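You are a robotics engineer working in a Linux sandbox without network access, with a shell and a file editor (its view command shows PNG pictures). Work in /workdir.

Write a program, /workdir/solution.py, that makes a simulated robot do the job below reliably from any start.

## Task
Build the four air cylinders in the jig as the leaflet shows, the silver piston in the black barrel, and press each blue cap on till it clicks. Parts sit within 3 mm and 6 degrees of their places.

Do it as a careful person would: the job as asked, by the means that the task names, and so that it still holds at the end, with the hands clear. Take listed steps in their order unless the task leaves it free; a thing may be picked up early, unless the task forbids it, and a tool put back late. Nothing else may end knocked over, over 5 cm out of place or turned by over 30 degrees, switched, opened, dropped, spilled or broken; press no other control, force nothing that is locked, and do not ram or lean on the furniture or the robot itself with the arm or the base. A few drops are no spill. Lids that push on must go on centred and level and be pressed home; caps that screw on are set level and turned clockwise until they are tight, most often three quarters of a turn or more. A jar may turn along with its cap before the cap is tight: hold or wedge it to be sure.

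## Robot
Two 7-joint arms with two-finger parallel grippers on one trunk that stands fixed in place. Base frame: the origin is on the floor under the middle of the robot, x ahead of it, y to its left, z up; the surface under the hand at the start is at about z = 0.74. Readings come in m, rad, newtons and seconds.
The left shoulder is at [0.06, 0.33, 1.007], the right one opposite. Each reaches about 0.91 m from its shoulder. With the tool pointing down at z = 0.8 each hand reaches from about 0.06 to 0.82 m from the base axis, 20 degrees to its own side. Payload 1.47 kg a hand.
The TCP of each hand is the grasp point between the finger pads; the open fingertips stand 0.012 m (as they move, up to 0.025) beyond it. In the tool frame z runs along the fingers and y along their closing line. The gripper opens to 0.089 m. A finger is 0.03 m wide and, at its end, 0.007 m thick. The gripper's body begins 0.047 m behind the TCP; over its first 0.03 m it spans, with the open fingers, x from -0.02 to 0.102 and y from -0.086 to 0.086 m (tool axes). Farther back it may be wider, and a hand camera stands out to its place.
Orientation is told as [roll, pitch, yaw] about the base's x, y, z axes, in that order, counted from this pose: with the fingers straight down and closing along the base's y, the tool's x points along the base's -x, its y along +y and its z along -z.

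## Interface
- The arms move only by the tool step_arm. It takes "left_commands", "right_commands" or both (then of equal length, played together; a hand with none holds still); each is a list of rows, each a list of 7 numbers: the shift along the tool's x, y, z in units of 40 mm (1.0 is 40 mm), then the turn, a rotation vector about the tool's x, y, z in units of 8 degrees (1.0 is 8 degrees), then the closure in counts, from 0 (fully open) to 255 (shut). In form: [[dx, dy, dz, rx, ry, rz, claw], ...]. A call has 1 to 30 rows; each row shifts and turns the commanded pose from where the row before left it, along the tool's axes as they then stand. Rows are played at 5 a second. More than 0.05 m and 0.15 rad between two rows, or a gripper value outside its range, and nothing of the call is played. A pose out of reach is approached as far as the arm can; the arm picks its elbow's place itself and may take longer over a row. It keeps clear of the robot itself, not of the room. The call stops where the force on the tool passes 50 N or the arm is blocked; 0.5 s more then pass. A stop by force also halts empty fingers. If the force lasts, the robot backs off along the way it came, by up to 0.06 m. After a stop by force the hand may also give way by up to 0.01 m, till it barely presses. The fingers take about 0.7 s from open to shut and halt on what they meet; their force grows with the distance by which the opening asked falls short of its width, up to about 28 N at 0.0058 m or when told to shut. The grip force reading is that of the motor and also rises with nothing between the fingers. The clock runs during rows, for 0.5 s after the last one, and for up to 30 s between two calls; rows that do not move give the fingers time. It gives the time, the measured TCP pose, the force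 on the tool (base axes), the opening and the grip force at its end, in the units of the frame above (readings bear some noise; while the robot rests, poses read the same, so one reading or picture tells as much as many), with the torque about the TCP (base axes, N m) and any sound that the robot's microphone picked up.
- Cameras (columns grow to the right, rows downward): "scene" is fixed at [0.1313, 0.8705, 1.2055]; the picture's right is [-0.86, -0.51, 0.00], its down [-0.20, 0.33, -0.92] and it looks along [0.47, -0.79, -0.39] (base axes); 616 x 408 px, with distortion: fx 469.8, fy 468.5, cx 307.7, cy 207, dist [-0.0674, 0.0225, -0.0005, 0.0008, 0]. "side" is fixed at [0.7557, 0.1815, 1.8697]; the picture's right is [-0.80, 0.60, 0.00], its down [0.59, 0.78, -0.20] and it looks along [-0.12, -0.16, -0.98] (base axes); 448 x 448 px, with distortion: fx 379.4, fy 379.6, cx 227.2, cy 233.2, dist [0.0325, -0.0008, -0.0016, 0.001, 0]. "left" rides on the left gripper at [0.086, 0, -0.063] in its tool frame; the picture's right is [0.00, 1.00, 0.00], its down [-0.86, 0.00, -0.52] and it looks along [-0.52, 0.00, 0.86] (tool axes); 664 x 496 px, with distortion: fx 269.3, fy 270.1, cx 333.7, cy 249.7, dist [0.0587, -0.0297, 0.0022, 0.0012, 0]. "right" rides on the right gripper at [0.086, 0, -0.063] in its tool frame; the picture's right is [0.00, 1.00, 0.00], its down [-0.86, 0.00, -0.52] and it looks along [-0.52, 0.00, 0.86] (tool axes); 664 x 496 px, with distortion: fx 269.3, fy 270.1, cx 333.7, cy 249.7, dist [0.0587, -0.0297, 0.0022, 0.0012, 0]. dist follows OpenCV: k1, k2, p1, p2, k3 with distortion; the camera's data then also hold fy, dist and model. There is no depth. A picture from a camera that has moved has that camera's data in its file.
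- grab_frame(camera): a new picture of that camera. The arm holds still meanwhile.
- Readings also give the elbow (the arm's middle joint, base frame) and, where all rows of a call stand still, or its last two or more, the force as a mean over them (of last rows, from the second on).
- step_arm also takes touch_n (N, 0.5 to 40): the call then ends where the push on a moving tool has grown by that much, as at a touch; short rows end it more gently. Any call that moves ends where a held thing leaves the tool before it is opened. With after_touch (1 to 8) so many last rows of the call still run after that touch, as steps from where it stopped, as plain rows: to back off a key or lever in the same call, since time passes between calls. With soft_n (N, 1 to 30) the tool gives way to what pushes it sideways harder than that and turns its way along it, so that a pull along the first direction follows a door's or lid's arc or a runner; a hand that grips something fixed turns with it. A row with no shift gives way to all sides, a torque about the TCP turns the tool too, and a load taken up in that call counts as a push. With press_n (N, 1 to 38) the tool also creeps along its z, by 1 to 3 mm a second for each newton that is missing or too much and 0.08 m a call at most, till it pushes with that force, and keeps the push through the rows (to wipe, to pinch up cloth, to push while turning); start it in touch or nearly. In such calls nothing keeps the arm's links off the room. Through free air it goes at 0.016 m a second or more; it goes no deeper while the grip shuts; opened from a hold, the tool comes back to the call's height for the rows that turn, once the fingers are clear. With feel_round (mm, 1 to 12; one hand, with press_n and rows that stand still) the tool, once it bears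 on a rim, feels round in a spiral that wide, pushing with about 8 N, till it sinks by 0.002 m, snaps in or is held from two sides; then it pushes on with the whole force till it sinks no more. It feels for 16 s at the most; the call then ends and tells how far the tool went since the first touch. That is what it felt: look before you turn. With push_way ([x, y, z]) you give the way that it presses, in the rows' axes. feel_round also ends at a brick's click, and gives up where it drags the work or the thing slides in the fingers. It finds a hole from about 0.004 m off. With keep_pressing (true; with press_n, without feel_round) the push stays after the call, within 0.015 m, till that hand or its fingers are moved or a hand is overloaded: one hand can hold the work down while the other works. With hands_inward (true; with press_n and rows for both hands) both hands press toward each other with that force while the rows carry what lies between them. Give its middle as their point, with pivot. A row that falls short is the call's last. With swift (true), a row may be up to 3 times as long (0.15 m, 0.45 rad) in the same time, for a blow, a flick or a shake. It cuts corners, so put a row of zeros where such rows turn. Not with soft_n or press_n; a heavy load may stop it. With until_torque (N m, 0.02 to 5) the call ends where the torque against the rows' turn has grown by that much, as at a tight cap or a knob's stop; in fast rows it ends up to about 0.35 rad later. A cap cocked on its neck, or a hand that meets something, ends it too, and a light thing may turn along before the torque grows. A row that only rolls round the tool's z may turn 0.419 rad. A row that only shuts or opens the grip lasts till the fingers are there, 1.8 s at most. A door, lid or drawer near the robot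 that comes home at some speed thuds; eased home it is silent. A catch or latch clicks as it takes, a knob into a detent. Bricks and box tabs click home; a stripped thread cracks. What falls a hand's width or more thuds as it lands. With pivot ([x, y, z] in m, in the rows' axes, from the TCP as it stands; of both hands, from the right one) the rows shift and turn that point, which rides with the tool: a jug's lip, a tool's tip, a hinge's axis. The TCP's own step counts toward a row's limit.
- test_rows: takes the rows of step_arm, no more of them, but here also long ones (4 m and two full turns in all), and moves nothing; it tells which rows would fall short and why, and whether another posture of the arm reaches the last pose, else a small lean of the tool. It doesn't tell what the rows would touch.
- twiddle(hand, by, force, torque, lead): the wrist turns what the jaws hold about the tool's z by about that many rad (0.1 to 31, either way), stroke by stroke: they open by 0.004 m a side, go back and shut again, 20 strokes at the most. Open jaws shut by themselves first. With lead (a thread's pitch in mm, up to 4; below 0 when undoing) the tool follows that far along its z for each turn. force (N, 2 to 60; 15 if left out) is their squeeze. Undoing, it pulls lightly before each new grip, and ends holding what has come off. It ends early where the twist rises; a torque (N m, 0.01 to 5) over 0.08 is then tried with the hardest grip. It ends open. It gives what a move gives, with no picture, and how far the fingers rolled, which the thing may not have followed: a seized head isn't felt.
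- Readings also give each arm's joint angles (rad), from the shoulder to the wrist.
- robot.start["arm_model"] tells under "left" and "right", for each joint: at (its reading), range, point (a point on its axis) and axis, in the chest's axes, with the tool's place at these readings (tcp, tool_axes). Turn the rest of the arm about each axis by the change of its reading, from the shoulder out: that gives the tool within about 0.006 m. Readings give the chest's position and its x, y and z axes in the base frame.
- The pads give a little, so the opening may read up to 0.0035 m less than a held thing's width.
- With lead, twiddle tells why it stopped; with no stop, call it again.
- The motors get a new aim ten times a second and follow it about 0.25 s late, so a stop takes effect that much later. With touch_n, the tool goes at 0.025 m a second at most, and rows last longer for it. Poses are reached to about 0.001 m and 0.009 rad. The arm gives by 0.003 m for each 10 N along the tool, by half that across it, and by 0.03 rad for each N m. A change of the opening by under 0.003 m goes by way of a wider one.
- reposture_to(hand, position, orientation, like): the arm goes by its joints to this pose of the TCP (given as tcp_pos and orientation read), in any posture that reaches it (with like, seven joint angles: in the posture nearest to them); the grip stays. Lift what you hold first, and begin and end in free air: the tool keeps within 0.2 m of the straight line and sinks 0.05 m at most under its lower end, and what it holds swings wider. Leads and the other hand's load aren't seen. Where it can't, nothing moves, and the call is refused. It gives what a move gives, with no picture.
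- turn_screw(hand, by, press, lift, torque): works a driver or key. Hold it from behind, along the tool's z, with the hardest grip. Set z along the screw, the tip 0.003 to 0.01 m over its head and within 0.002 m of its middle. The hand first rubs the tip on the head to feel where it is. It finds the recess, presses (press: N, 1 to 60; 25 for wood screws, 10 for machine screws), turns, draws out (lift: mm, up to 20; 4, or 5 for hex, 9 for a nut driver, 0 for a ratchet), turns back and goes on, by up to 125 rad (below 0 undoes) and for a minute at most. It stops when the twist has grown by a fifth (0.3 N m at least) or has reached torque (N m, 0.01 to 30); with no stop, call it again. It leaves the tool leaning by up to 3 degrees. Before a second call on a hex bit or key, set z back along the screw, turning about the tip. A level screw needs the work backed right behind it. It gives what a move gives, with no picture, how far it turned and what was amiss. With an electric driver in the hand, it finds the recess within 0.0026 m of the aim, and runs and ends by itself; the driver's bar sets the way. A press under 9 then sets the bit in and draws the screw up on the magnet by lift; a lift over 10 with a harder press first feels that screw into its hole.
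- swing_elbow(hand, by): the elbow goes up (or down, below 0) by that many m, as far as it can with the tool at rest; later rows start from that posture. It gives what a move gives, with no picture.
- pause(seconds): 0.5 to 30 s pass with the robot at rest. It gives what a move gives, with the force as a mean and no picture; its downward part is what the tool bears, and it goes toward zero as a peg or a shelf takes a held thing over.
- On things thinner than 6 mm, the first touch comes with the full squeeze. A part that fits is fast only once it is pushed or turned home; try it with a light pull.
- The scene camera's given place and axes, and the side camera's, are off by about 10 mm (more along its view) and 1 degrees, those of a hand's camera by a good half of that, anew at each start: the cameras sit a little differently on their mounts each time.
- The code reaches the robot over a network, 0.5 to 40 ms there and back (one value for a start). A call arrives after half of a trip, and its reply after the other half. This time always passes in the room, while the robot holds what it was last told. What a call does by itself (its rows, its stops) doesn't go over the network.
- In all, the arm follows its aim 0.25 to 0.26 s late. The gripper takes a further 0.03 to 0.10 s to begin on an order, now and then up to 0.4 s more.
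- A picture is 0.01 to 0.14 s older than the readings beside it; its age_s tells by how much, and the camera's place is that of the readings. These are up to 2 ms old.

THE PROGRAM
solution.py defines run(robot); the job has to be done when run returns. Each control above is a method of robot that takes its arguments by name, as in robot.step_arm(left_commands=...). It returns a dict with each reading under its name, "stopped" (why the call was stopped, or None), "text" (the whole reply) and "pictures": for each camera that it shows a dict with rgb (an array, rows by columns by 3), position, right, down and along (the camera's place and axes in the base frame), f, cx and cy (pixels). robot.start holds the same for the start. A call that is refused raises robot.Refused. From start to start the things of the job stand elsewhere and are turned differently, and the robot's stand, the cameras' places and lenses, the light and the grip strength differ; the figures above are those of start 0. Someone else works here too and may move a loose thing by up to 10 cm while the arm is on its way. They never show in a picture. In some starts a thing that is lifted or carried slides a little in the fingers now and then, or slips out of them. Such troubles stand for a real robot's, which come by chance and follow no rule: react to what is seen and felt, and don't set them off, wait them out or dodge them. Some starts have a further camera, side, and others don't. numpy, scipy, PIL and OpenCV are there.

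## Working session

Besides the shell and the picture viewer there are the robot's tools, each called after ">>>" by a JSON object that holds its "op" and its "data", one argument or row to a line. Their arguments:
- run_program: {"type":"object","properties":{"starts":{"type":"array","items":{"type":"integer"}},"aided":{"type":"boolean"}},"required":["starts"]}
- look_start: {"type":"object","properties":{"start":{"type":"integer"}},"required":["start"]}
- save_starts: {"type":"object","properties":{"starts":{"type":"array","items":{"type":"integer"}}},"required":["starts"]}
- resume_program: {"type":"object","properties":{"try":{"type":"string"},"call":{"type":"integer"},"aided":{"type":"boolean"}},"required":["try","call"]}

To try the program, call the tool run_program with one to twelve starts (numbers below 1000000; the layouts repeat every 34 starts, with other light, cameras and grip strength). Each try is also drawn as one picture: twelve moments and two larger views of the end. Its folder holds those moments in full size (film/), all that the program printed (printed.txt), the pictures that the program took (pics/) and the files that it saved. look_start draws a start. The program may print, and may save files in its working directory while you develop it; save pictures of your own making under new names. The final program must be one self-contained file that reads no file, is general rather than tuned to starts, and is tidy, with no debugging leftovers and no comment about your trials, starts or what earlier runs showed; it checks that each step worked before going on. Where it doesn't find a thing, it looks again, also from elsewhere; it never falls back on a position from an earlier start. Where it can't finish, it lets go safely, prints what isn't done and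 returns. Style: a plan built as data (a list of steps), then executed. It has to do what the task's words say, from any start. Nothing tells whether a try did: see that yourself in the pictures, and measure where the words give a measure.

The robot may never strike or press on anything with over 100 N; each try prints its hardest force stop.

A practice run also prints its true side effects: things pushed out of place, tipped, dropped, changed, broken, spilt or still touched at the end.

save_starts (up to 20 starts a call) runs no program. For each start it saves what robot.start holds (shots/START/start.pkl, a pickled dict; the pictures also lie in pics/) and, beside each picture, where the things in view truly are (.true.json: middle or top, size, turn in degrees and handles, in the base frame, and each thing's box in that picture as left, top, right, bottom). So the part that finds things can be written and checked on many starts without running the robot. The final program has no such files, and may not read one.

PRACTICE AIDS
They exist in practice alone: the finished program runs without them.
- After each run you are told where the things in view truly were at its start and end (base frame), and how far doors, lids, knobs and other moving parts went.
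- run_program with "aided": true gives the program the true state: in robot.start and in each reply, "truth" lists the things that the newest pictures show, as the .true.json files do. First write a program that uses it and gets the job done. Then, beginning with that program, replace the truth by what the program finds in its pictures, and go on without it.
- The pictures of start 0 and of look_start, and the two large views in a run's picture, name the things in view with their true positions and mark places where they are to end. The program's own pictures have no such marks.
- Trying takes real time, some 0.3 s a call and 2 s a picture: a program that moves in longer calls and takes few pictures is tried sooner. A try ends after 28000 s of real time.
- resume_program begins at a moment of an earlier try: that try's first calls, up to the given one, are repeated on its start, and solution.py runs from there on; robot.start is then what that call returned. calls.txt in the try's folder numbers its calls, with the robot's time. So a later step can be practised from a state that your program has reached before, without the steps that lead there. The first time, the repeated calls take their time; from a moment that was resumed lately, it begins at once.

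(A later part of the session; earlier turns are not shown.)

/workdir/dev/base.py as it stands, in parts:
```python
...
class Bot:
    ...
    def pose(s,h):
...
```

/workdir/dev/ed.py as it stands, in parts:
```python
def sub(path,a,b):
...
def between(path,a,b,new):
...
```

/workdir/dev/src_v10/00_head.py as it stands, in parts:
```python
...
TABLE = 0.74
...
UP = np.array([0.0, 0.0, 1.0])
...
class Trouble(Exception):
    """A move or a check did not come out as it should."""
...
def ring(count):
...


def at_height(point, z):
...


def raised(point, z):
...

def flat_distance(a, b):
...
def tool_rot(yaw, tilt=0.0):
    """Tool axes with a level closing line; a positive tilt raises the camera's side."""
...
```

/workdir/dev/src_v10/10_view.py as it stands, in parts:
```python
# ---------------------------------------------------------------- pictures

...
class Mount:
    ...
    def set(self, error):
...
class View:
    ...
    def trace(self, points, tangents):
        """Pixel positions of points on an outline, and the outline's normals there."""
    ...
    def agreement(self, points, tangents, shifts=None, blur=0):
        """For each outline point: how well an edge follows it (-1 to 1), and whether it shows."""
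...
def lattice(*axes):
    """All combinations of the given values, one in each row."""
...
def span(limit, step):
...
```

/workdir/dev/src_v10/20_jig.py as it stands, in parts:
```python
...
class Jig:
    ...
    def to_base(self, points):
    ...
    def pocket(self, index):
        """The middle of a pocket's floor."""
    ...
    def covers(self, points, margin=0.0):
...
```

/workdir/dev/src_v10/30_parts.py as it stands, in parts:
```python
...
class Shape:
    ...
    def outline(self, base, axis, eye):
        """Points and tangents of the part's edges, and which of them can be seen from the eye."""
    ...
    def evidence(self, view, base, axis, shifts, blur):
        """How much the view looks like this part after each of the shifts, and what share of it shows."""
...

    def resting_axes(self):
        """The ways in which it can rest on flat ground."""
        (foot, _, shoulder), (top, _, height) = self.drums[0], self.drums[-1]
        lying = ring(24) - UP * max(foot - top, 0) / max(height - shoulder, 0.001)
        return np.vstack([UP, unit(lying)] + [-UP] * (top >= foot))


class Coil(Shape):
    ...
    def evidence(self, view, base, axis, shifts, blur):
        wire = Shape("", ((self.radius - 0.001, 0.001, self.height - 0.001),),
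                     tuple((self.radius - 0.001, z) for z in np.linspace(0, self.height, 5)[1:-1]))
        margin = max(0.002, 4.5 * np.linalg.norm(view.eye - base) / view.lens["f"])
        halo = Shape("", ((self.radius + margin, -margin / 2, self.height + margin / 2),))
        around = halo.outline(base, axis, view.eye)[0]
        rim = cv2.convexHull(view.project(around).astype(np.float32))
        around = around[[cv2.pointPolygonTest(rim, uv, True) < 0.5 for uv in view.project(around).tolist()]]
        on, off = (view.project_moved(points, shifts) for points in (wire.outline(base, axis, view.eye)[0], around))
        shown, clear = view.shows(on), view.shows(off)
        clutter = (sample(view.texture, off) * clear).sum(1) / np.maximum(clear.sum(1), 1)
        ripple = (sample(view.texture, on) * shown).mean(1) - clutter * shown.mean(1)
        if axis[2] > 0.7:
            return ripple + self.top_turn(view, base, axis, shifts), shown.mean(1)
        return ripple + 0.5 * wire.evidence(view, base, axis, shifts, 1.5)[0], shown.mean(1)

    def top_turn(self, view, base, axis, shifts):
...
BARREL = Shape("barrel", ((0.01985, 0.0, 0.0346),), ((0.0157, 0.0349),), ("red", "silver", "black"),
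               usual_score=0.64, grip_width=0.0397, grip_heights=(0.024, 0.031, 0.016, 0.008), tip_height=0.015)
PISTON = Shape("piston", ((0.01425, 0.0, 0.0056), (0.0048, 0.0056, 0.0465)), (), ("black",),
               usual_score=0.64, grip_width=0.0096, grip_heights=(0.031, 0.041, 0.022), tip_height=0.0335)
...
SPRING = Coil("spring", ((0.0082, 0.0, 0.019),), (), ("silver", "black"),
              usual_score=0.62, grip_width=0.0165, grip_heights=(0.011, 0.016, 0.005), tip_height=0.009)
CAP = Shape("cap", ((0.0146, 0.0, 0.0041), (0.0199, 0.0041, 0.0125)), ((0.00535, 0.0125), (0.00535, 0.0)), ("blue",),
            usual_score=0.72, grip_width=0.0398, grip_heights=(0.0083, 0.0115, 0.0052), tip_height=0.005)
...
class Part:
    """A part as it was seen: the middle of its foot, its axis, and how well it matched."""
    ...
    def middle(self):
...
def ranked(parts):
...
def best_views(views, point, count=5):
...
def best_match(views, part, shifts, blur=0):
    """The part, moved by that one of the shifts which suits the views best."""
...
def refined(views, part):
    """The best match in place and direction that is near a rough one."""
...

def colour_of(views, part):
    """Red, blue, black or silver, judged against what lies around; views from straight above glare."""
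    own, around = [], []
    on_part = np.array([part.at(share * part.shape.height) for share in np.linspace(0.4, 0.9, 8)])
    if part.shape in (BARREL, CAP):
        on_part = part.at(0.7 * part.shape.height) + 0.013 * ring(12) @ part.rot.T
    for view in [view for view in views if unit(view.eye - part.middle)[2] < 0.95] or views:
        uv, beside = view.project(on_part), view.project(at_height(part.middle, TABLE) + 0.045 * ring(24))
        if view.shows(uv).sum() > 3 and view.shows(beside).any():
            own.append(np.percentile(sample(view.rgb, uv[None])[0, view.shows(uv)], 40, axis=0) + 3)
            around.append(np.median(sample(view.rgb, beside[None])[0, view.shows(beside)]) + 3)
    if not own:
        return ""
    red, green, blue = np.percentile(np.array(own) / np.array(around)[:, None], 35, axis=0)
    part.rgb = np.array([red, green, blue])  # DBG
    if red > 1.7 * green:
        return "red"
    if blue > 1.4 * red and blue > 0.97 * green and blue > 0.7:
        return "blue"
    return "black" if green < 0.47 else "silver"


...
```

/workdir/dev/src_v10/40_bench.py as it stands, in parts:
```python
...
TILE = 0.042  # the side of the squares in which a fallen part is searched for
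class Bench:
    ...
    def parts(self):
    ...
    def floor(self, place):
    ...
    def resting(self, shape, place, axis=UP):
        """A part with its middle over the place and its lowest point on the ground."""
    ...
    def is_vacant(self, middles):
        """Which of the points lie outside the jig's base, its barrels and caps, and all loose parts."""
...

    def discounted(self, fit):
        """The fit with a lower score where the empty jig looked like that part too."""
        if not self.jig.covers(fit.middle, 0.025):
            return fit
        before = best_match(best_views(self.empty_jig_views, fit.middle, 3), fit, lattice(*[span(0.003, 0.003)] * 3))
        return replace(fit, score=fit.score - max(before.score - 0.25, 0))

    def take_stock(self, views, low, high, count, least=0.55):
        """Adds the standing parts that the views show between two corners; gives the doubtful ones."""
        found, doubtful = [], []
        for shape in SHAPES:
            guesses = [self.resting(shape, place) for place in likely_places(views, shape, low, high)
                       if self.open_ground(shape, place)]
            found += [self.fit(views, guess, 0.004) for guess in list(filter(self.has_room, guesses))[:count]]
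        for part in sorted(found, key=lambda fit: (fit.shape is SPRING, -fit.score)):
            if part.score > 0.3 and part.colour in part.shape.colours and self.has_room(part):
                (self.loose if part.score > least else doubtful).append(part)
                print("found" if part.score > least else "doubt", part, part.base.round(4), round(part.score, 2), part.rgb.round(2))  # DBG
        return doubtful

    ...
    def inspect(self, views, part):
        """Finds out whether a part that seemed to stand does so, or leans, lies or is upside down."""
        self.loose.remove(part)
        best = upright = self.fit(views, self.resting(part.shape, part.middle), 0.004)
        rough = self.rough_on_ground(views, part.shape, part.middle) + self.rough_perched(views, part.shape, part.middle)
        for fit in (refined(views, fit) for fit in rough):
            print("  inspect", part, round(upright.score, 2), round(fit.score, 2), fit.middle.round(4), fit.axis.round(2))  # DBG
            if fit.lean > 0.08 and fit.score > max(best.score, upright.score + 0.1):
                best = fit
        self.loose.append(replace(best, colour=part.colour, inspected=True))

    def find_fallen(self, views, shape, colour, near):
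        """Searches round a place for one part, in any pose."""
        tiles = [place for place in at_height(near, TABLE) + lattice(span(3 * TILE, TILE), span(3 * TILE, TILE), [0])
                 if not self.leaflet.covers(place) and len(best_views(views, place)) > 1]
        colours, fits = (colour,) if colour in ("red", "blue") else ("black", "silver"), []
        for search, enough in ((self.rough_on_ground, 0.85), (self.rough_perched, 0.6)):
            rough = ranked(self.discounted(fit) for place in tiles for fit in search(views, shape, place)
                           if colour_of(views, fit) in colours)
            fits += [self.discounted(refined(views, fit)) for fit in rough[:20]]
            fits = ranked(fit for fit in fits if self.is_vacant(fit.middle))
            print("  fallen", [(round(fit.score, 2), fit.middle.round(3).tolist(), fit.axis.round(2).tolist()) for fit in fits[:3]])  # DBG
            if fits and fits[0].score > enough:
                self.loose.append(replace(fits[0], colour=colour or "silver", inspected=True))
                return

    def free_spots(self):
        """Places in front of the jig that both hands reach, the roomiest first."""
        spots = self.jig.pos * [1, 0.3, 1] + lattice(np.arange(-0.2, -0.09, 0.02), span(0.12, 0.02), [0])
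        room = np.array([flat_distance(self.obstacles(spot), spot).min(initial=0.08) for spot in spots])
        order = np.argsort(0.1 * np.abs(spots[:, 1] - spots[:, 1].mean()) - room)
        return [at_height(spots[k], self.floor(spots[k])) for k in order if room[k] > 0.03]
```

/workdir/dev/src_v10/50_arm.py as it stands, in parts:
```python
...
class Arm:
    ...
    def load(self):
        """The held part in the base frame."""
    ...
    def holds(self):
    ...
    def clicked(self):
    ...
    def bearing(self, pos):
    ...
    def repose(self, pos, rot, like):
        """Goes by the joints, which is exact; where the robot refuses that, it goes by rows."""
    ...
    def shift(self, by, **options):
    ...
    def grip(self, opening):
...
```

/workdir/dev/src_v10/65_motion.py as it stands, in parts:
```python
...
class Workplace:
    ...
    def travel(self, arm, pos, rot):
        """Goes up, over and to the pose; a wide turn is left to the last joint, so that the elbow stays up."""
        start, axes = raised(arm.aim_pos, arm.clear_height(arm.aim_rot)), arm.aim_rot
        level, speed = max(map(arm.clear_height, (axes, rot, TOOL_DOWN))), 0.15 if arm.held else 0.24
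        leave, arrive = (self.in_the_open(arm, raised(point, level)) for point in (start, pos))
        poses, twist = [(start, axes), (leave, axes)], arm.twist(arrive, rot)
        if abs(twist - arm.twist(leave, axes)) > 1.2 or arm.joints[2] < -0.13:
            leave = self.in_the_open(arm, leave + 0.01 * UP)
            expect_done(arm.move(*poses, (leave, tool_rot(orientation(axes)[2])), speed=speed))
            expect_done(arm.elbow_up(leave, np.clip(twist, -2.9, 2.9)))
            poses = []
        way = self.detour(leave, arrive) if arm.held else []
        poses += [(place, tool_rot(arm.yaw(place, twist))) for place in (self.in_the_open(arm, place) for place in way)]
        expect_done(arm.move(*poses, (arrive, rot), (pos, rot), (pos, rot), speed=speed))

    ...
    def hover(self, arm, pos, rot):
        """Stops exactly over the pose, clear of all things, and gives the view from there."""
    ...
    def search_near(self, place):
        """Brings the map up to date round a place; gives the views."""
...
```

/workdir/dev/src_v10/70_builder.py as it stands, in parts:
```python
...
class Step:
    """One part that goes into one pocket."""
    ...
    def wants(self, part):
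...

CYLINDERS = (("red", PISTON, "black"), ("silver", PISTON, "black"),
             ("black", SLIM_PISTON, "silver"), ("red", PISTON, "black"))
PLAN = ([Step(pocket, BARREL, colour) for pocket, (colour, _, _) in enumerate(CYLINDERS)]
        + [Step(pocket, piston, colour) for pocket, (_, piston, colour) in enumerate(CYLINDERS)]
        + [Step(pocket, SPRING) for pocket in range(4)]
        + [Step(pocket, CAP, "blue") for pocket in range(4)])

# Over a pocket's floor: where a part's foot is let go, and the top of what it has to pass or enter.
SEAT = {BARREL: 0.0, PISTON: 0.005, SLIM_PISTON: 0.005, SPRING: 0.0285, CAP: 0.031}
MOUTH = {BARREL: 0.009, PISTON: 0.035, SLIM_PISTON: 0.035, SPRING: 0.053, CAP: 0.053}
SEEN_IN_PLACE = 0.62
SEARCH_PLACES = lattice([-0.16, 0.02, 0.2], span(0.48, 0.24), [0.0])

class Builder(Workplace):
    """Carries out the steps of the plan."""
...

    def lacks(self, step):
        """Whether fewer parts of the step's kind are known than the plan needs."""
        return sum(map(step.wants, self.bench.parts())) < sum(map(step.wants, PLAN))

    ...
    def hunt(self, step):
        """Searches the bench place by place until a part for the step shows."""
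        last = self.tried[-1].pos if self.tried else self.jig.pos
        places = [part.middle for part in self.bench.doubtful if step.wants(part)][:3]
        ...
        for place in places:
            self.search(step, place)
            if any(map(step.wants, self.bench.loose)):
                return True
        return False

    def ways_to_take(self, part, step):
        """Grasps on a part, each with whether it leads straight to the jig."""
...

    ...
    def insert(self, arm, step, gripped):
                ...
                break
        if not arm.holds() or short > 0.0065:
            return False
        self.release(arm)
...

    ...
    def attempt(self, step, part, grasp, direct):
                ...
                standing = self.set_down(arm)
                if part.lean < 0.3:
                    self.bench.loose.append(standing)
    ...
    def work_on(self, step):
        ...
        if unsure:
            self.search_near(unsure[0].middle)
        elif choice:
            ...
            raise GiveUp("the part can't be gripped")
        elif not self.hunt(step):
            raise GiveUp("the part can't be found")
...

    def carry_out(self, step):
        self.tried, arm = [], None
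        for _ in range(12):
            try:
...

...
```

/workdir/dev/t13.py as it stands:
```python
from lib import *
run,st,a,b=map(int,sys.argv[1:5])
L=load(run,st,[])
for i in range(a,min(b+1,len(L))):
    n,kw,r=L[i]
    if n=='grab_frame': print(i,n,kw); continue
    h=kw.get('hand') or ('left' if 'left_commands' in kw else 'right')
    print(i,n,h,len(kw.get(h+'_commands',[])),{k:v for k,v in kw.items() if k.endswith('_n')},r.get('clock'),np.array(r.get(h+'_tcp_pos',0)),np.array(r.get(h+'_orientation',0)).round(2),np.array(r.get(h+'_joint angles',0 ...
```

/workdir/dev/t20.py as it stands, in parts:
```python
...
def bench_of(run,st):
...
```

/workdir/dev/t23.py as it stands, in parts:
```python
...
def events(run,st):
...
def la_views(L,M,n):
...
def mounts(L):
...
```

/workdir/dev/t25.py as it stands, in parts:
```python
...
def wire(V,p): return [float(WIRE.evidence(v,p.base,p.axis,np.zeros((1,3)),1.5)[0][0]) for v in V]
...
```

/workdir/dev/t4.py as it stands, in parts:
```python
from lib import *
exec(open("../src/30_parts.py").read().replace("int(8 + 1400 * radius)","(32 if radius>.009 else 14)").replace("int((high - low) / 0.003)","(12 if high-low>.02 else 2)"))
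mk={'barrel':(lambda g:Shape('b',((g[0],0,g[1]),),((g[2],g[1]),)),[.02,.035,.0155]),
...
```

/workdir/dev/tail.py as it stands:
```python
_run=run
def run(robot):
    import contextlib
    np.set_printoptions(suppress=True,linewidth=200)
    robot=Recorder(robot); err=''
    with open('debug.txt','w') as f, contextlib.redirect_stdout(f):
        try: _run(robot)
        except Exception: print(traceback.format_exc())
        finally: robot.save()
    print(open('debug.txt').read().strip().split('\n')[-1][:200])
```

View /tmp/a.png

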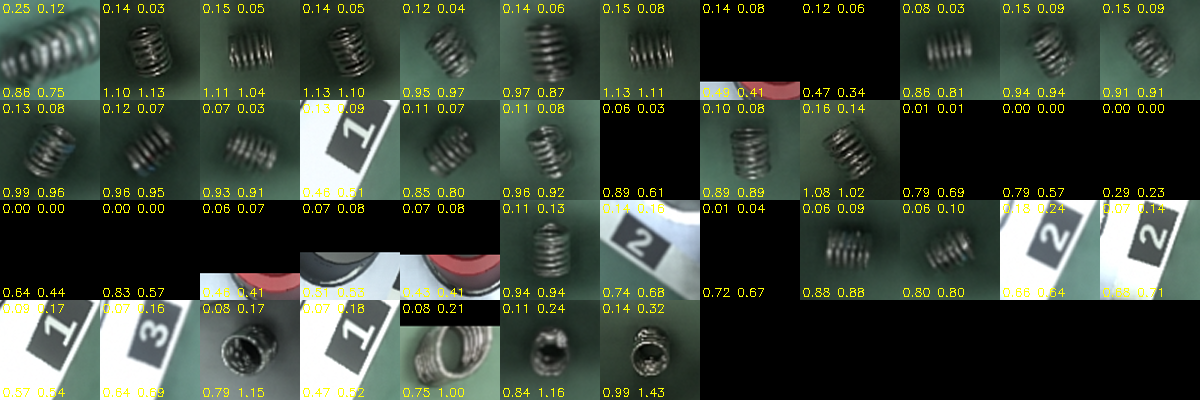

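```bash
cd /workdir/dev; cat > t26.py <<'E'
from t23 import *
C=[(31,814,[.418,-.001]),(0,577,[.3688,.016]),(26,515,[.496,-.1534]),(0,658,[.3677,.016]),(1,99,[.6805,-.1774]),(0,550,[.4793,-.0896])]
D=[]
for st,n,p in C:
    L=load(10,st,[]); D.append((la_views(L,mounts(L),n),np.r_[p,.74]))
sh=lattice(span(.0015,.0003),span(.0015,.0003),[0])
for rs in (.0138,.0142,.0146,.015,.0155):
  for rh in (.00535,.0066,.0074):
    S=replace(CAP,drums=((rs,0.,.0041),CAP.drums[1]),circles=(CAP.circles[0],(rh,0.)))
    print(rs,rh,' '.join('%.2f/%.2f'%(best_match(V,Part(S,p,UP),sh).score,best_match(V,Part(S,p+UP*.0125,-UP),sh).score) for V,p in D))
E
python3 t26.py
```

```text
0.0138 0.00535 0.83/0.87 0.79/0.80 0.81/0.86 1.05/0.54 1.07/0.52 0.86/0.48
0.0138 0.0066 0.83/0.87 0.79/0.80 0.81/0.86 1.05/0.48 1.07/0.48 0.86/0.42
0.0138 0.0074 0.83/0.86 0.79/0.79 0.81/0.87 1.05/0.42 1.07/0.43 0.86/0.39
0.0142 0.00535 0.83/0.85 0.79/0.80 0.81/0.85 1.05/0.54 1.07/0.52 0.86/0.48
0.0142 0.0066 0.83/0.85 0.79/0.80 0.81/0.85 1.05/0.48 1.07/0.48 0.86/0.42
0.0142 0.0074 0.83/0.84 0.79/0.79 0.81/0.86 1.05/0.41 1.07/0.43 0.86/0.39
0.0146 0.00535 0.83/0.82 0.79/0.79 0.81/0.85 1.05/0.53 1.07/0.52 0.86/0.47
0.0146 0.0066 0.83/0.83 0.79/0.78 0.81/0.85 1.05/0.47 1.07/0.48 0.86/0.41
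0.0146 0.0074 0.83/0.82 0.79/0.79 0.81/0.86 1.05/0.41 1.07/0.43 0.86/0.38
0.015 0.00535 0.83/0.81 0.79/0.78 0.81/0.86 1.05/0.53 1.07/0.52 0.86/0.46
0.015 0.0066 0.83/0.81 0.79/0.77 0.81/0.86 1.05/0.47 1.07/0.48 0.86/0.40
0.015 0.0074 0.83/0.82 0.79/0.78 0.81/0.87 1.05/0.41 1.07/0.43 0.86/0.39
0.0155 0.00535 0.83/0.79 0.79/0.76 0.81/0.84 1.05/0.53 1.07/0.53 0.86/0.45
0.0155 0.0066 0.83/0.79 0.79/0.75 0.81/0.84 1.05/0.47 1.07/0.49 0.86/0.42
0.0155 0.0074 0.83/0.79 0.79/0.76 0.81/0.85 1.05/0.42 1.07/0.44 0.86/0.41
```

```bash
cd /workdir/dev; python3 t13.py 10 0 642 648 | cut -c1-260; cat ed.py; grep -h 'fell short\|row.s line\|left the' ../runs/010_start*/debug.txt | cut -c1-200 | sort | uniq -c
```

```text
642 step_arm left 17 {'touch_n': 4} 1435.8 [0.3685 0.0189 0.7701] [ 0.   -0.38  1.31] [ 0.61  0.41  0.32  2.13 -0.53  0.94 -0.53] [-1.5, 0.0, 1.2] 0.0387 stopped in row 17 (left hand): the force  
643 step_arm left 1 {} 1436.8 [0.3685 0.0189 0.77  ] [ 0.   -0.38  1.31] [ 0.61  0.41  0.32  2.13 -0.53  0.94 -0.53] [-0.5, 0.4, 0.1] 0.052   
644 step_arm left 4 {} 1438.1 [0.3688 0.0194 0.8443] [ 0.   -0.38  1.31] [ 0.58  0.25  0.36  2.1  -0.43  1.09 -0.64] [-0.2, 0.5, 0.8] 0.052   
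645 step_arm left 13 {} 1463.8 [0.3483 0.4189 0.9883] [ 0.   -0.    1.57] [ 0.14 -0.65 -0.36  2.51 -0.22  1.25 -1.65] [0.7, -0.2, -0.1] 0.052   
646 step_arm right 14 {} 1467.6 [0.3621 0.0142 0.8268] [-0.02 -0.   -1.31] [ 0.21  0.23  0.65  2.25 -0.19  0.74 -0.84] [0.5, 0.5, 0.0] 0.089   
647 step_arm right 3 {} 1468.7 [0.3636 0.0151 0.8511] [ 0.   -0.   -1.31] [ 0.2   0.17  0.66  2.24 -0.15  0.78 -0.87] [-0.4, -0.3, -0.3] 0.089   
648 reposture_to right 0 {} 1471.3 [0.3619 0.0137 0.8516] [0.   0.   0.25] [ 0.76  0.12  0.09  2.25 -0.01  0.77 -2.53] [0.2, -0.5, -0.3] 0.089   
def sub(path,a,b):
    path='/workdir/src/'+path; s=open(path).read(); assert s.count(a)==1,(path,a,s.count(a)); open(path,'w').write(s.replace(a,b))
def between(path,a,b,new):
    path='/workdir/src/'+path; s=open(path).read(); i=s.index(a); j=s.index(b,i+1) if b else len(s); open(path,'w').write(s[:i]+new+s[j:])
      1 blue cap in pocket 3: the hand fell short
      1 blue cap in pocket 4: the hand fell short
      1 red barrel in pocket 1: stopped in row 19 (left hand): the held thing left the tool; the commanded pose is now the measured one
      1 spring in pocket 4: stopped in row 3 (right hand): the held thing left the tool; the commanded pose is now the measured one
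```

```bash
cd /workdir/dev; python3 - <<'E'
from lib import *
L=load(10,0,[]); print(L[646][2].get('text','')[:500]); print(np.array(L[646][1]['right_commands']).round(2)[:,:6].T); print(L[645][2]['right_tcp_pos'],L[645][2]['right_joint angles'])
E
grep -B3 -A3 'fell short' ../runs/010_start*/debug.txt | grep -v start0/ | cut -c1-150
```

```text
clock: 1467.6
left_tcp_pos: [0.3483, 0.4189, 0.9883]
left_orientation: [0.0, -0.001, 1.571]
left_ft_force: [-0.2, -0.4, -0.6]
left_mean force: [0.46, -0.16, 0.25]
left_moment: [0.0, 0.02, -0.01]
left_width: 0.052
left_gripper_force: 0.1
left_joint angles: [0.136, -0.648, -0.356, 2.513, -0.225, 1.253, -1.653]
left_elbow: [-0.0747, 0.37, 1.2691]
right_tcp_pos: [0.3621, 0.0142, 0.8268]
right_orientation: [-0.019, -0.002, -1.311]
right_ft_force: [0.5, 0.5, 0.0]
right_mean force: [0.46, 0.13, -0.09]

[[ 0.    0.    1.08  1.08  1.08  1.08  1.07  1.07  1.06  1.06  1.05  1.04 -0.    0.  ]
 [ 0.    0.    0.04  0.07  0.1   0.13  0.16  0.19  0.21  0.24  0.27  0.3  -0.    0.  ]
 [ 0.    0.    0.37  0.37  0.37  0.37  0.37  0.37  0.37  0.37  0.37  0.37  0.    0.  ]
 [ 0.    0.    0.    0.    0.    0.    0.    0.    0.    0.    0.    0.    0.    0.  ]
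 [ 0.    0.    0.    0.    0.    0.    0.    0.    0.    0.    0.    0.    0.    0.  ]
 [ 0.    0.   -0.19 -0.19 -0.19 -0.19 -0.19 -0.19 -0.19 -0.19 -0.19 -0.19  0.    0.  ]]
[0.3473, -0.4166, 0.979] [-0.234, -0.592, -0.042, 2.534, -0.038, 1.211, -1.824]
--
../runs/010_start31/debug.txt-  press 839 18 [ 1.2 -0.4  4.9] [-0.7  0.5  0.6] 
../runs/010_start31/debug.txt-  press 840 30 [ 1.9 -1.   4.7] [-5.6  4.2 25.4] 
../runs/010_start31/debug.txt-blue cap in pocket 3 1998.1
../runs/010_start31/debug.txt:blue cap in pocket 3: the hand fell short
../runs/010_start31/debug.txt-  looked around 855 [0.576 0.373 0.75 ]
../runs/010_start31/debug.txt-doubt black spring [0.5625 0.4175 0.744 ] 0.31 [0.39 0.45 0.47]
../runs/010_start31/debug.txt-  inspect blue cap 1.08 1.08 [0.5755 0.3731 0.7506] [ 0. -0.  1.]
```

```bash
cd /workdir/dev; cat > e5.py <<'E'
from ed import *
sub('30_parts.py','''    def resting_axes(self):''','''    def support(self, view, base, axis, blur):
        """How well edges bear out the weaker sides of the outline; chance likenesses are open on some side."""
        points, tangents, seen = self.outline(base, axis, view.eye)
        agree, shown = view.agreement(points[seen], tangents[seen], blur=blur)
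        uv, normals = view.trace(points[seen], tangents[seen])
        outward = normals * np.sign(((uv - uv.mean(0)) * normals).sum(1, keepdims=True))
        sides = np.maximum(ring(8)[:, :2] @ outward.T, 0.1) ** 6
        return np.sort(sides @ (agree * shown) / sides.sum(1))[:4].mean() / self.usual_score

    def resting_axes(self):''')
sub('30_parts.py','''        return ripple + 0.5 * wire.evidence(view, base, axis, shifts, 1.5)[0], shown.mean(1)
''','''        return 1.3 * ripple + 0.5 * wire.evidence(view, base, axis, shifts, 1.5)[0], shown.mean(1)

    def support(self, view, base, axis, blur):
        return self.evidence(view, base, axis, np.zeros((1, 3)), blur)[0][0] / self.usual_score - 0.4
''')
sub('30_parts.py','''def colour_of(views, part):''','''def certainty(views, part, blur=0):
    """The support for a part in the second best of the views."""
    return sorted([0.0] + [part.shape.support(view, part.base, part.axis, blur) for view in views])[-2]


def colour_of(views, part):''')
between('40_bench.py','    def discounted(','    def take_stock','''    def credit(self, views, fit, blur=0):
        """The certainty of a fit; less where the digits or screws of the empty jig looked like a spring."""
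        likeness = 0.0
        if fit.shape is SPRING and self.jig.covers(fit.middle, 0.025):
            before = best_views(self.empty_jig_views, fit.middle, 3)
            likeness = best_match(before, fit, lattice(*[span(0.003, 0.003)] * 3)).score
        return certainty(views, fit, blur) - max(likeness - 0.25, 0)

''')
between('40_bench.py','    def find_fallen(','    def free_spots','''    def find_fallen(self, views, shape, colour, near):
        """Searches round a place for one part, in any pose."""
        tiles = [place for place in at_height(near, TABLE) + lattice(span(3 * TILE, TILE), span(3 * TILE, TILE), [0])
                 if not self.leaflet.covers(place) and len(best_views(views, place)) > 1]
        colours = (colour,) if colour in ("red", "blue") else ("black", "silver")
        for search in (self.rough_on_ground, self.rough_perched):
            rough = ranked(replace(fit, score=self.credit(views, fit, blur=2)) for place in tiles
                           for fit in search(views, shape, place) if colour_of(views, fit) in colours)
            fits = [fit for fit in (refined(views, fit) for fit in rough[:12]) if self.is_vacant(fit.middle)]
            print("  fallen", shape.name, sorted([(round(float(self.credit(views, fit)), 2), round(fit.score, 2), fit.middle.round(3).tolist(), fit.axis.round(2).tolist()) for fit in fits])[:-3:-1])  # DBG
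            fits = ranked(fit for fit in fits if self.credit(views, fit) > 0.36)
            if fits:
                self.loose.append(replace(fits[0], colour=colour or "silver", inspected=True))
                return

''')
sub('40_bench.py','''            if fit.lean > 0.08 and''','''            if fit.shape is CAP and fit.base[2] < self.floor(fit.middle) - 0.0022:  # its flange lies on the ground
                fit = replace(self.resting(CAP, fit.middle, -UP), score=fit.score)
            if fit.lean > 0.08 and''')
sub('65_motion.py','''        start, axes = raised(''','''        if np.allclose(arm.aim_pos, arm.rest):  # a waiting hand sags a little whenever the other is stopped
            arm.repose(arm.rest, arm.aim_rot, arm.joints)
        start, axes = raised(''')
sub('70_builder.py','lattice([-0.16, 0.02, 0.2], span','lattice([-0.31, -0.14, 0.03, 0.2], span')
between('70_builder.py','    def lacks(','    def ways_to_take','''    def missing(self, step):
        """How many parts of the step's kind are not known, of those that the plan needs."""
        return sum(map(step.wants, PLAN)) - sum(map(step.wants, self.bench.parts()))

    def search(self, place):
        """Looks round a place for all that is missing."""
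        views = self.search_near(place)
        for kind in KINDS:
            for part in self.bench.loose:  # the flat underside of a barrel glares, so its colour is inferred
                if part.shape is kind.shape and part.axis[2] < -0.9 and self.missing(kind) > 0 > self.missing(kind_of(part)):
                    part.colour = kind.colour
            if self.missing(kind) > 0:
                self.bench.find_fallen(views, kind.shape, kind.colour, place)

    def hunt(self, step, start):
        """Searches the bench from a place outward; gives whether a missing part for the step turned up."""
        enough = max(self.missing(step) - 1, 0)
        hints = [part.middle for part in self.bench.doubtful if step.wants(part) and not self.tried][:3]
        for place in hints + sorted([start, *self.jig.to_base(SEARCH_PLACES)], key=lambda place: flat_distance(place, start)):
            self.search(place)
            if self.missing(step) <= enough:
                return True
        return False

''')
sub('70_builder.py','''CYLINDERS = (''','''def kind_of(part):
    """A step that wants any part like this one."""
    return Step(0, part.shape, "" if part.shape is SPRING else part.colour)


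CYLINDERS = (''')
sub('70_builder.py','''for pocket in range(4)])

''','''for pocket in range(4)])
KINDS = list(dict.fromkeys(map(kind_of, PLAN)))

''')
sub('70_builder.py','if part.lean < 0.3:','if not direct and part.lean < 0.01:')
sub('70_builder.py','''            self.search(step, place)
            if not (inserted and seen.score > SEEN_IN_PLACE - 0.2 and self.lacks(step)):
''','''            if self.hunt(step, place) or not (inserted and seen.score > SEEN_IN_PLACE - 0.2):
''')
sub('70_builder.py','self.search_near(unsure[0].middle)','self.search(unsure[0].middle)')
sub('70_builder.py','elif not self.hunt(step):','elif not self.hunt(step, self.jig.pos):')
sub('70_builder.py','range(12)','range(16)')
sub('70_builder.py','''        if not arm.holds() or short > 0.0065:
''','''        may_be_reversed = step.shape is CAP and short > 0.003 and not arm.clicked() and len(self.tried) % 2
        if not arm.holds() or short > 0.0065 or may_be_reversed:
''')
E
python3 e5.py; cat > t27.py <<'E'
from t23 import *
from t20 import bench_of
for st,ns in eval(sys.argv[1]):
    b,_=bench_of(10,st); L=load(10,st,[]); M=mounts(L); loose=b.loose
    for e in events(10,st):
        if e['n'] in ns:
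            k=['barrel','piston','spring','cap'].index(e['shape'].name)
            b.loose=[p for p in loose if ['barrel','piston','spring','cap'].index(p.shape.name)>k]
            b.built=[[Part(s,b.jig.pocket(i)+UP*SEAT[s],UP) for s in (BARREL,PISTON)[:k]] for i in range(4)]
            V=la_views(L,M,e['n']); print(st,e['n']); t=time.time(); b.find_fallen(V,e['shape'],e['col'],e['place']); print('   t',round(time.time()-t))
E
(python3 t27.py "[(7,[498,517,556,571,614]),(31,[374,503,618])]" > /tmp/o1.txt &  python3 t27.py "[(2,[333]),(6,[120,135,342]),(21,[158]),(0,[550]),(1,[114]),(5,[470,548])]" > /tmp/o2.txt; wait); cut -c1-130 /tmp/o1.txt /tmp/o2.txt
```

```text
7 498
  fallen spring [(0.03, 0.45, [0.513, 0.049, 0.748], [-0.44, -0.77, 0.45]), (-0.0, 0.61, [0.558, 0.102, 0.749], [-0.35, -0.9, 0.26
  fallen spring [(0.36, 0.81, [0.556, 0.052, 0.792], [-0.62, -0.66, 0.43]), (0.35, 0.81, [0.556, 0.052, 0.792], [-0.66, -0.63, 0.4
   t 63
7 517
  fallen spring [(0.07, 0.44, [0.5, 0.161, 0.747], [0.99, -0.03, 0.1]), (0.07, 0.44, [0.5, 0.161, 0.747], [-0.99, 0.03, -0.1])]
  fallen spring [(0.12, 0.5, [0.498, 0.165, 0.744], [-0.81, 0.02, 0.58]), (0.09, 0.51, [0.534, 0.048, 0.77], [0.76, 0.2, 0.61])]
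   t 108
7 556
  fallen spring [(0.28, 0.62, [0.566, 0.106, 0.743], [-0.92, 0.11, 0.37]), (0.28, 0.62, [0.566, 0.106, 0.743], [-0.92, 0.11, 0.37]
  fallen spring [(0.42, 0.81, [0.57, 0.061, 0.792], [-0.77, 0.46, 0.45]), (0.2, 0.64, [0.566, 0.105, 0.741], [-0.79, 0.03, 0.61])]
   t 76
7 571
  fallen spring [(0.08, 0.44, [0.501, 0.164, 0.743], [-0.98, 0.13, -0.17]), (0.07, 0.46, [0.501, 0.164, 0.743], [0.97, -0.06, 0.23
  fallen spring [(0.13, 0.46, [0.562, 0.046, 0.789], [0.32, -0.73, 0.61]), (0.02, 0.46, [0.501, 0.16, 0.749], [-0.88, -0.04, 0.47]
   t 55
7 614
  fallen spring [(0.26, 0.6, [0.566, 0.105, 0.743], [-0.94, 0.1, 0.33]), (0.26, 0.6, [0.566, 0.105, 0.743], [-0.94, 0.1, 0.33])]
  fallen spring [(0.35, 0.76, [0.57, 0.062, 0.792], [-0.77, 0.47, 0.43]), (0.35, 0.76, [0.565, 0.065, 0.795], [-0.73, 0.25, 0.64])
   t 40
31 374
  fallen spring [(0.06, 0.46, [0.56, 0.205, 0.745], [-0.93, 0.1, 0.36]), (0.06, 0.41, [0.553, 0.251, 0.752], [-0.95, 0.04, 0.3])]
  fallen spring [(0.17, 0.83, [0.576, 0.037, 0.759], [0.12, -0.96, 0.24]), (0.08, 0.42, [0.56, 0.247, 0.744], [-0.95, 0.03, 0.31])
   t 63
31 503
  fallen spring [(0.0, 0.43, [0.613, -0.148, 0.743], [-0.12, -0.98, -0.13]), (0.0, 0.43, [0.612, -0.147, 0.743], [0.09, 0.99, 0.14
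  fallen spring [(0.29, 0.52, [0.618, 0.082, 0.795], [-0.56, -0.46, 0.69])]
   t 64
31 618
  fallen spring [(0.0, 0.31, [0.615, 0.154, 0.743], [-0.98, -0.08, 0.2]), (0.0, 0.31, [0.615, 0.15, 0.744], [0.98, -0.13, -0.14])]
  fallen spring []
   t 70
2 333
  fallen piston [(0.52, 0.77, [0.47, 0.041, 0.749], [0.42, 0.88, -0.22]), (0.5, 0.77, [0.47, 0.041, 0.749], [0.4, 0.89, -0.22])]
   t 5
6 120
  fallen barrel [(0.69, 0.81, [0.369, -0.024, 0.76], [0.23, 0.97, 0.0]), (0.62, 0.82, [0.369, -0.024, 0.76], [-0.27, -0.96, 0.0])]
   t 7
6 135
  fallen barrel [(0.14, 0.47, [0.57, -0.061, 0.763], [0.37, 0.83, -0.42]), (0.11, 0.4, [0.558, -0.194, 0.757], [0.89, -0.41, -0.22
  fallen barrel [(0.28, 0.51, [0.574, -0.199, 0.764], [-0.7, -0.0, -0.71]), (0.26, 0.55, [0.566, -0.198, 0.765], [0.19, -0.15, -0.
   t 41
6 342
  fallen barrel [(0.22, 0.5, [0.369, -0.035, 0.762], [0.0, -0.21, -0.98]), (0.15, 0.4, [0.368, -0.022, 0.762], [-0.98, 0.2, 0.03])
  fallen barrel []
   t 15
21 158
  fallen barrel [(0.06, 0.4, [0.595, 0.091, 0.765], [0.94, 0.28, 0.21]), (0.04, 0.41, [0.596, 0.091, 0.765], [0.94, 0.26, 0.21])]
  fallen barrel [(0.8, 0.99, [0.593, 0.086, 0.78], [-0.26, 0.97, 0.03]), (0.7, 0.92, [0.593, 0.086, 0.78], [0.26, -0.97, -0.03])]
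   t 48
0 550
  fallen cap [(0.96, 0.97, [0.457, -0.064, 0.75], [-0.24, 0.21, 0.95]), (0.95, 0.98, [0.458, -0.064, 0.75], [-0.26, 0.21, 0.94])]
   t 10
1 114
  fallen barrel [(0.18, 0.44, [0.558, -0.177, 0.757], [0.91, -0.33, 0.26]), (0.16, 0.44, [0.557, -0.178, 0.757], [0.92, -0.31, 0.2
  fallen barrel [(0.24, 0.66, [0.564, -0.249, 0.757], [-0.6, -0.05, -0.8]), (0.24, 0.66, [0.564, -0.249, 0.757], [-0.6, -0.05, -0.
   t 42
5 470
  fallen spring [(0.64, 1.05, [0.368, -0.028, 0.745], [0.24, -0.96, -0.17]), (0.64, 1.05, [0.368, -0.028, 0.745], [-0.23, 0.96, 0.
   t 10
5 548
  fallen spring [(0.77, 1.18, [0.367, -0.025, 0.746], [-0.28, 0.94, 0.21]), (0.77, 1.18, [0.367, -0.025, 0.746], [-0.3, 0.93, 0.19
   t 15
```

```bash
cd /workdir/dev; python3 - <<'E'
from ed import *
between('40_bench.py','    def credit(','    def take_stock','''    def credit(self, views, fit, blur=0):
        """The certainty of a fit; less for a spring that may be a digit or screw of the jig, or one that is in place."""
        likeness = 0.0
        if fit.shape is SPRING and self.jig.covers(fit.middle, 0.025):
            if any(flat_distance(fit.middle, stack[0].base) < BARREL.radius for stack in self.built if len(stack) > 2):
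                return 0.0
            before = best_views(self.empty_jig_views, fit.middle, 3)
            likeness = best_match(before, fit, lattice(*[span(0.003, 0.003)] * 3)).score
        return certainty(views, fit, blur) - max(likeness - 0.25, 0)

''')
E
cat > tail_drop.py <<'E'
_ins=Builder.insert; _done=set(); _plan={}; _carry=Builder.carry_out; _ways=Builder.ways_to_take
def _carry_out(self,step):
    if not _plan:
        rng=_plan['rng']=np.random.default_rng(int(self.robot.start['pictures']['left']['rgb'].sum()))
        _plan['pocket']=rng.integers(4)
    if step.pocket==_plan['pocket']: _carry(self,step)
def _ways_to_take(self,part,step):
    if not part.inspected and any(p.inspected and step.wants(p) for p in self.bench.loose): return []
    return _ways(self,part,step)
def _insert(self,arm,step,gripped):
    k=PLAN.index(step); rng=_plan['rng']
    if k not in _done:
        _done.add(k); fl=self.jig.pocket(step.pocket); how=rng.choice(['jig','topple','rim'])
        if how=='jig':
            off=fl+np.array([rng.uniform(-.06,.03),rng.uniform(-.01,.01),0]); self.hover(arm,off,arm.usual_rot)
        elif how=='rim':
            rim=np.vstack([t.rim for t in self.bench.trays]); rim=rim[(rim[:,1]*arm.side>0)&(rim[:,0]<.62)&(abs(rim[:,1])<.4)]
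            off=rim[rng.integers(len(rim))]+np.r_[rng.uniform(-1,1,2)*step.shape.radius,0]; self.hover(arm,off,arm.usual_rot)
        else:
            off=self.bench.free_spots()[8]+[.04,0,0]; self.hover(arm,off,tool_rot(arm.bearing(off)+np.pi+rng.uniform(-.6,.6),1.1))
        arm.grip(0.07); arm.shift(0*UP); arm.grip(0.0)
        print('INJECT',how,off.round(3),self.robot.n)
        raise Trouble('dropped')
    return _ins(self,arm,step,gripped)
Builder.insert=_insert; Builder.carry_out=_carry_out; Builder.ways_to_take=_ways_to_take
E
cat tail.py >> tail_drop.py; ./build.sh tail_drop.py
```

```text
1617 solution.py
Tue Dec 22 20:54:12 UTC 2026
```

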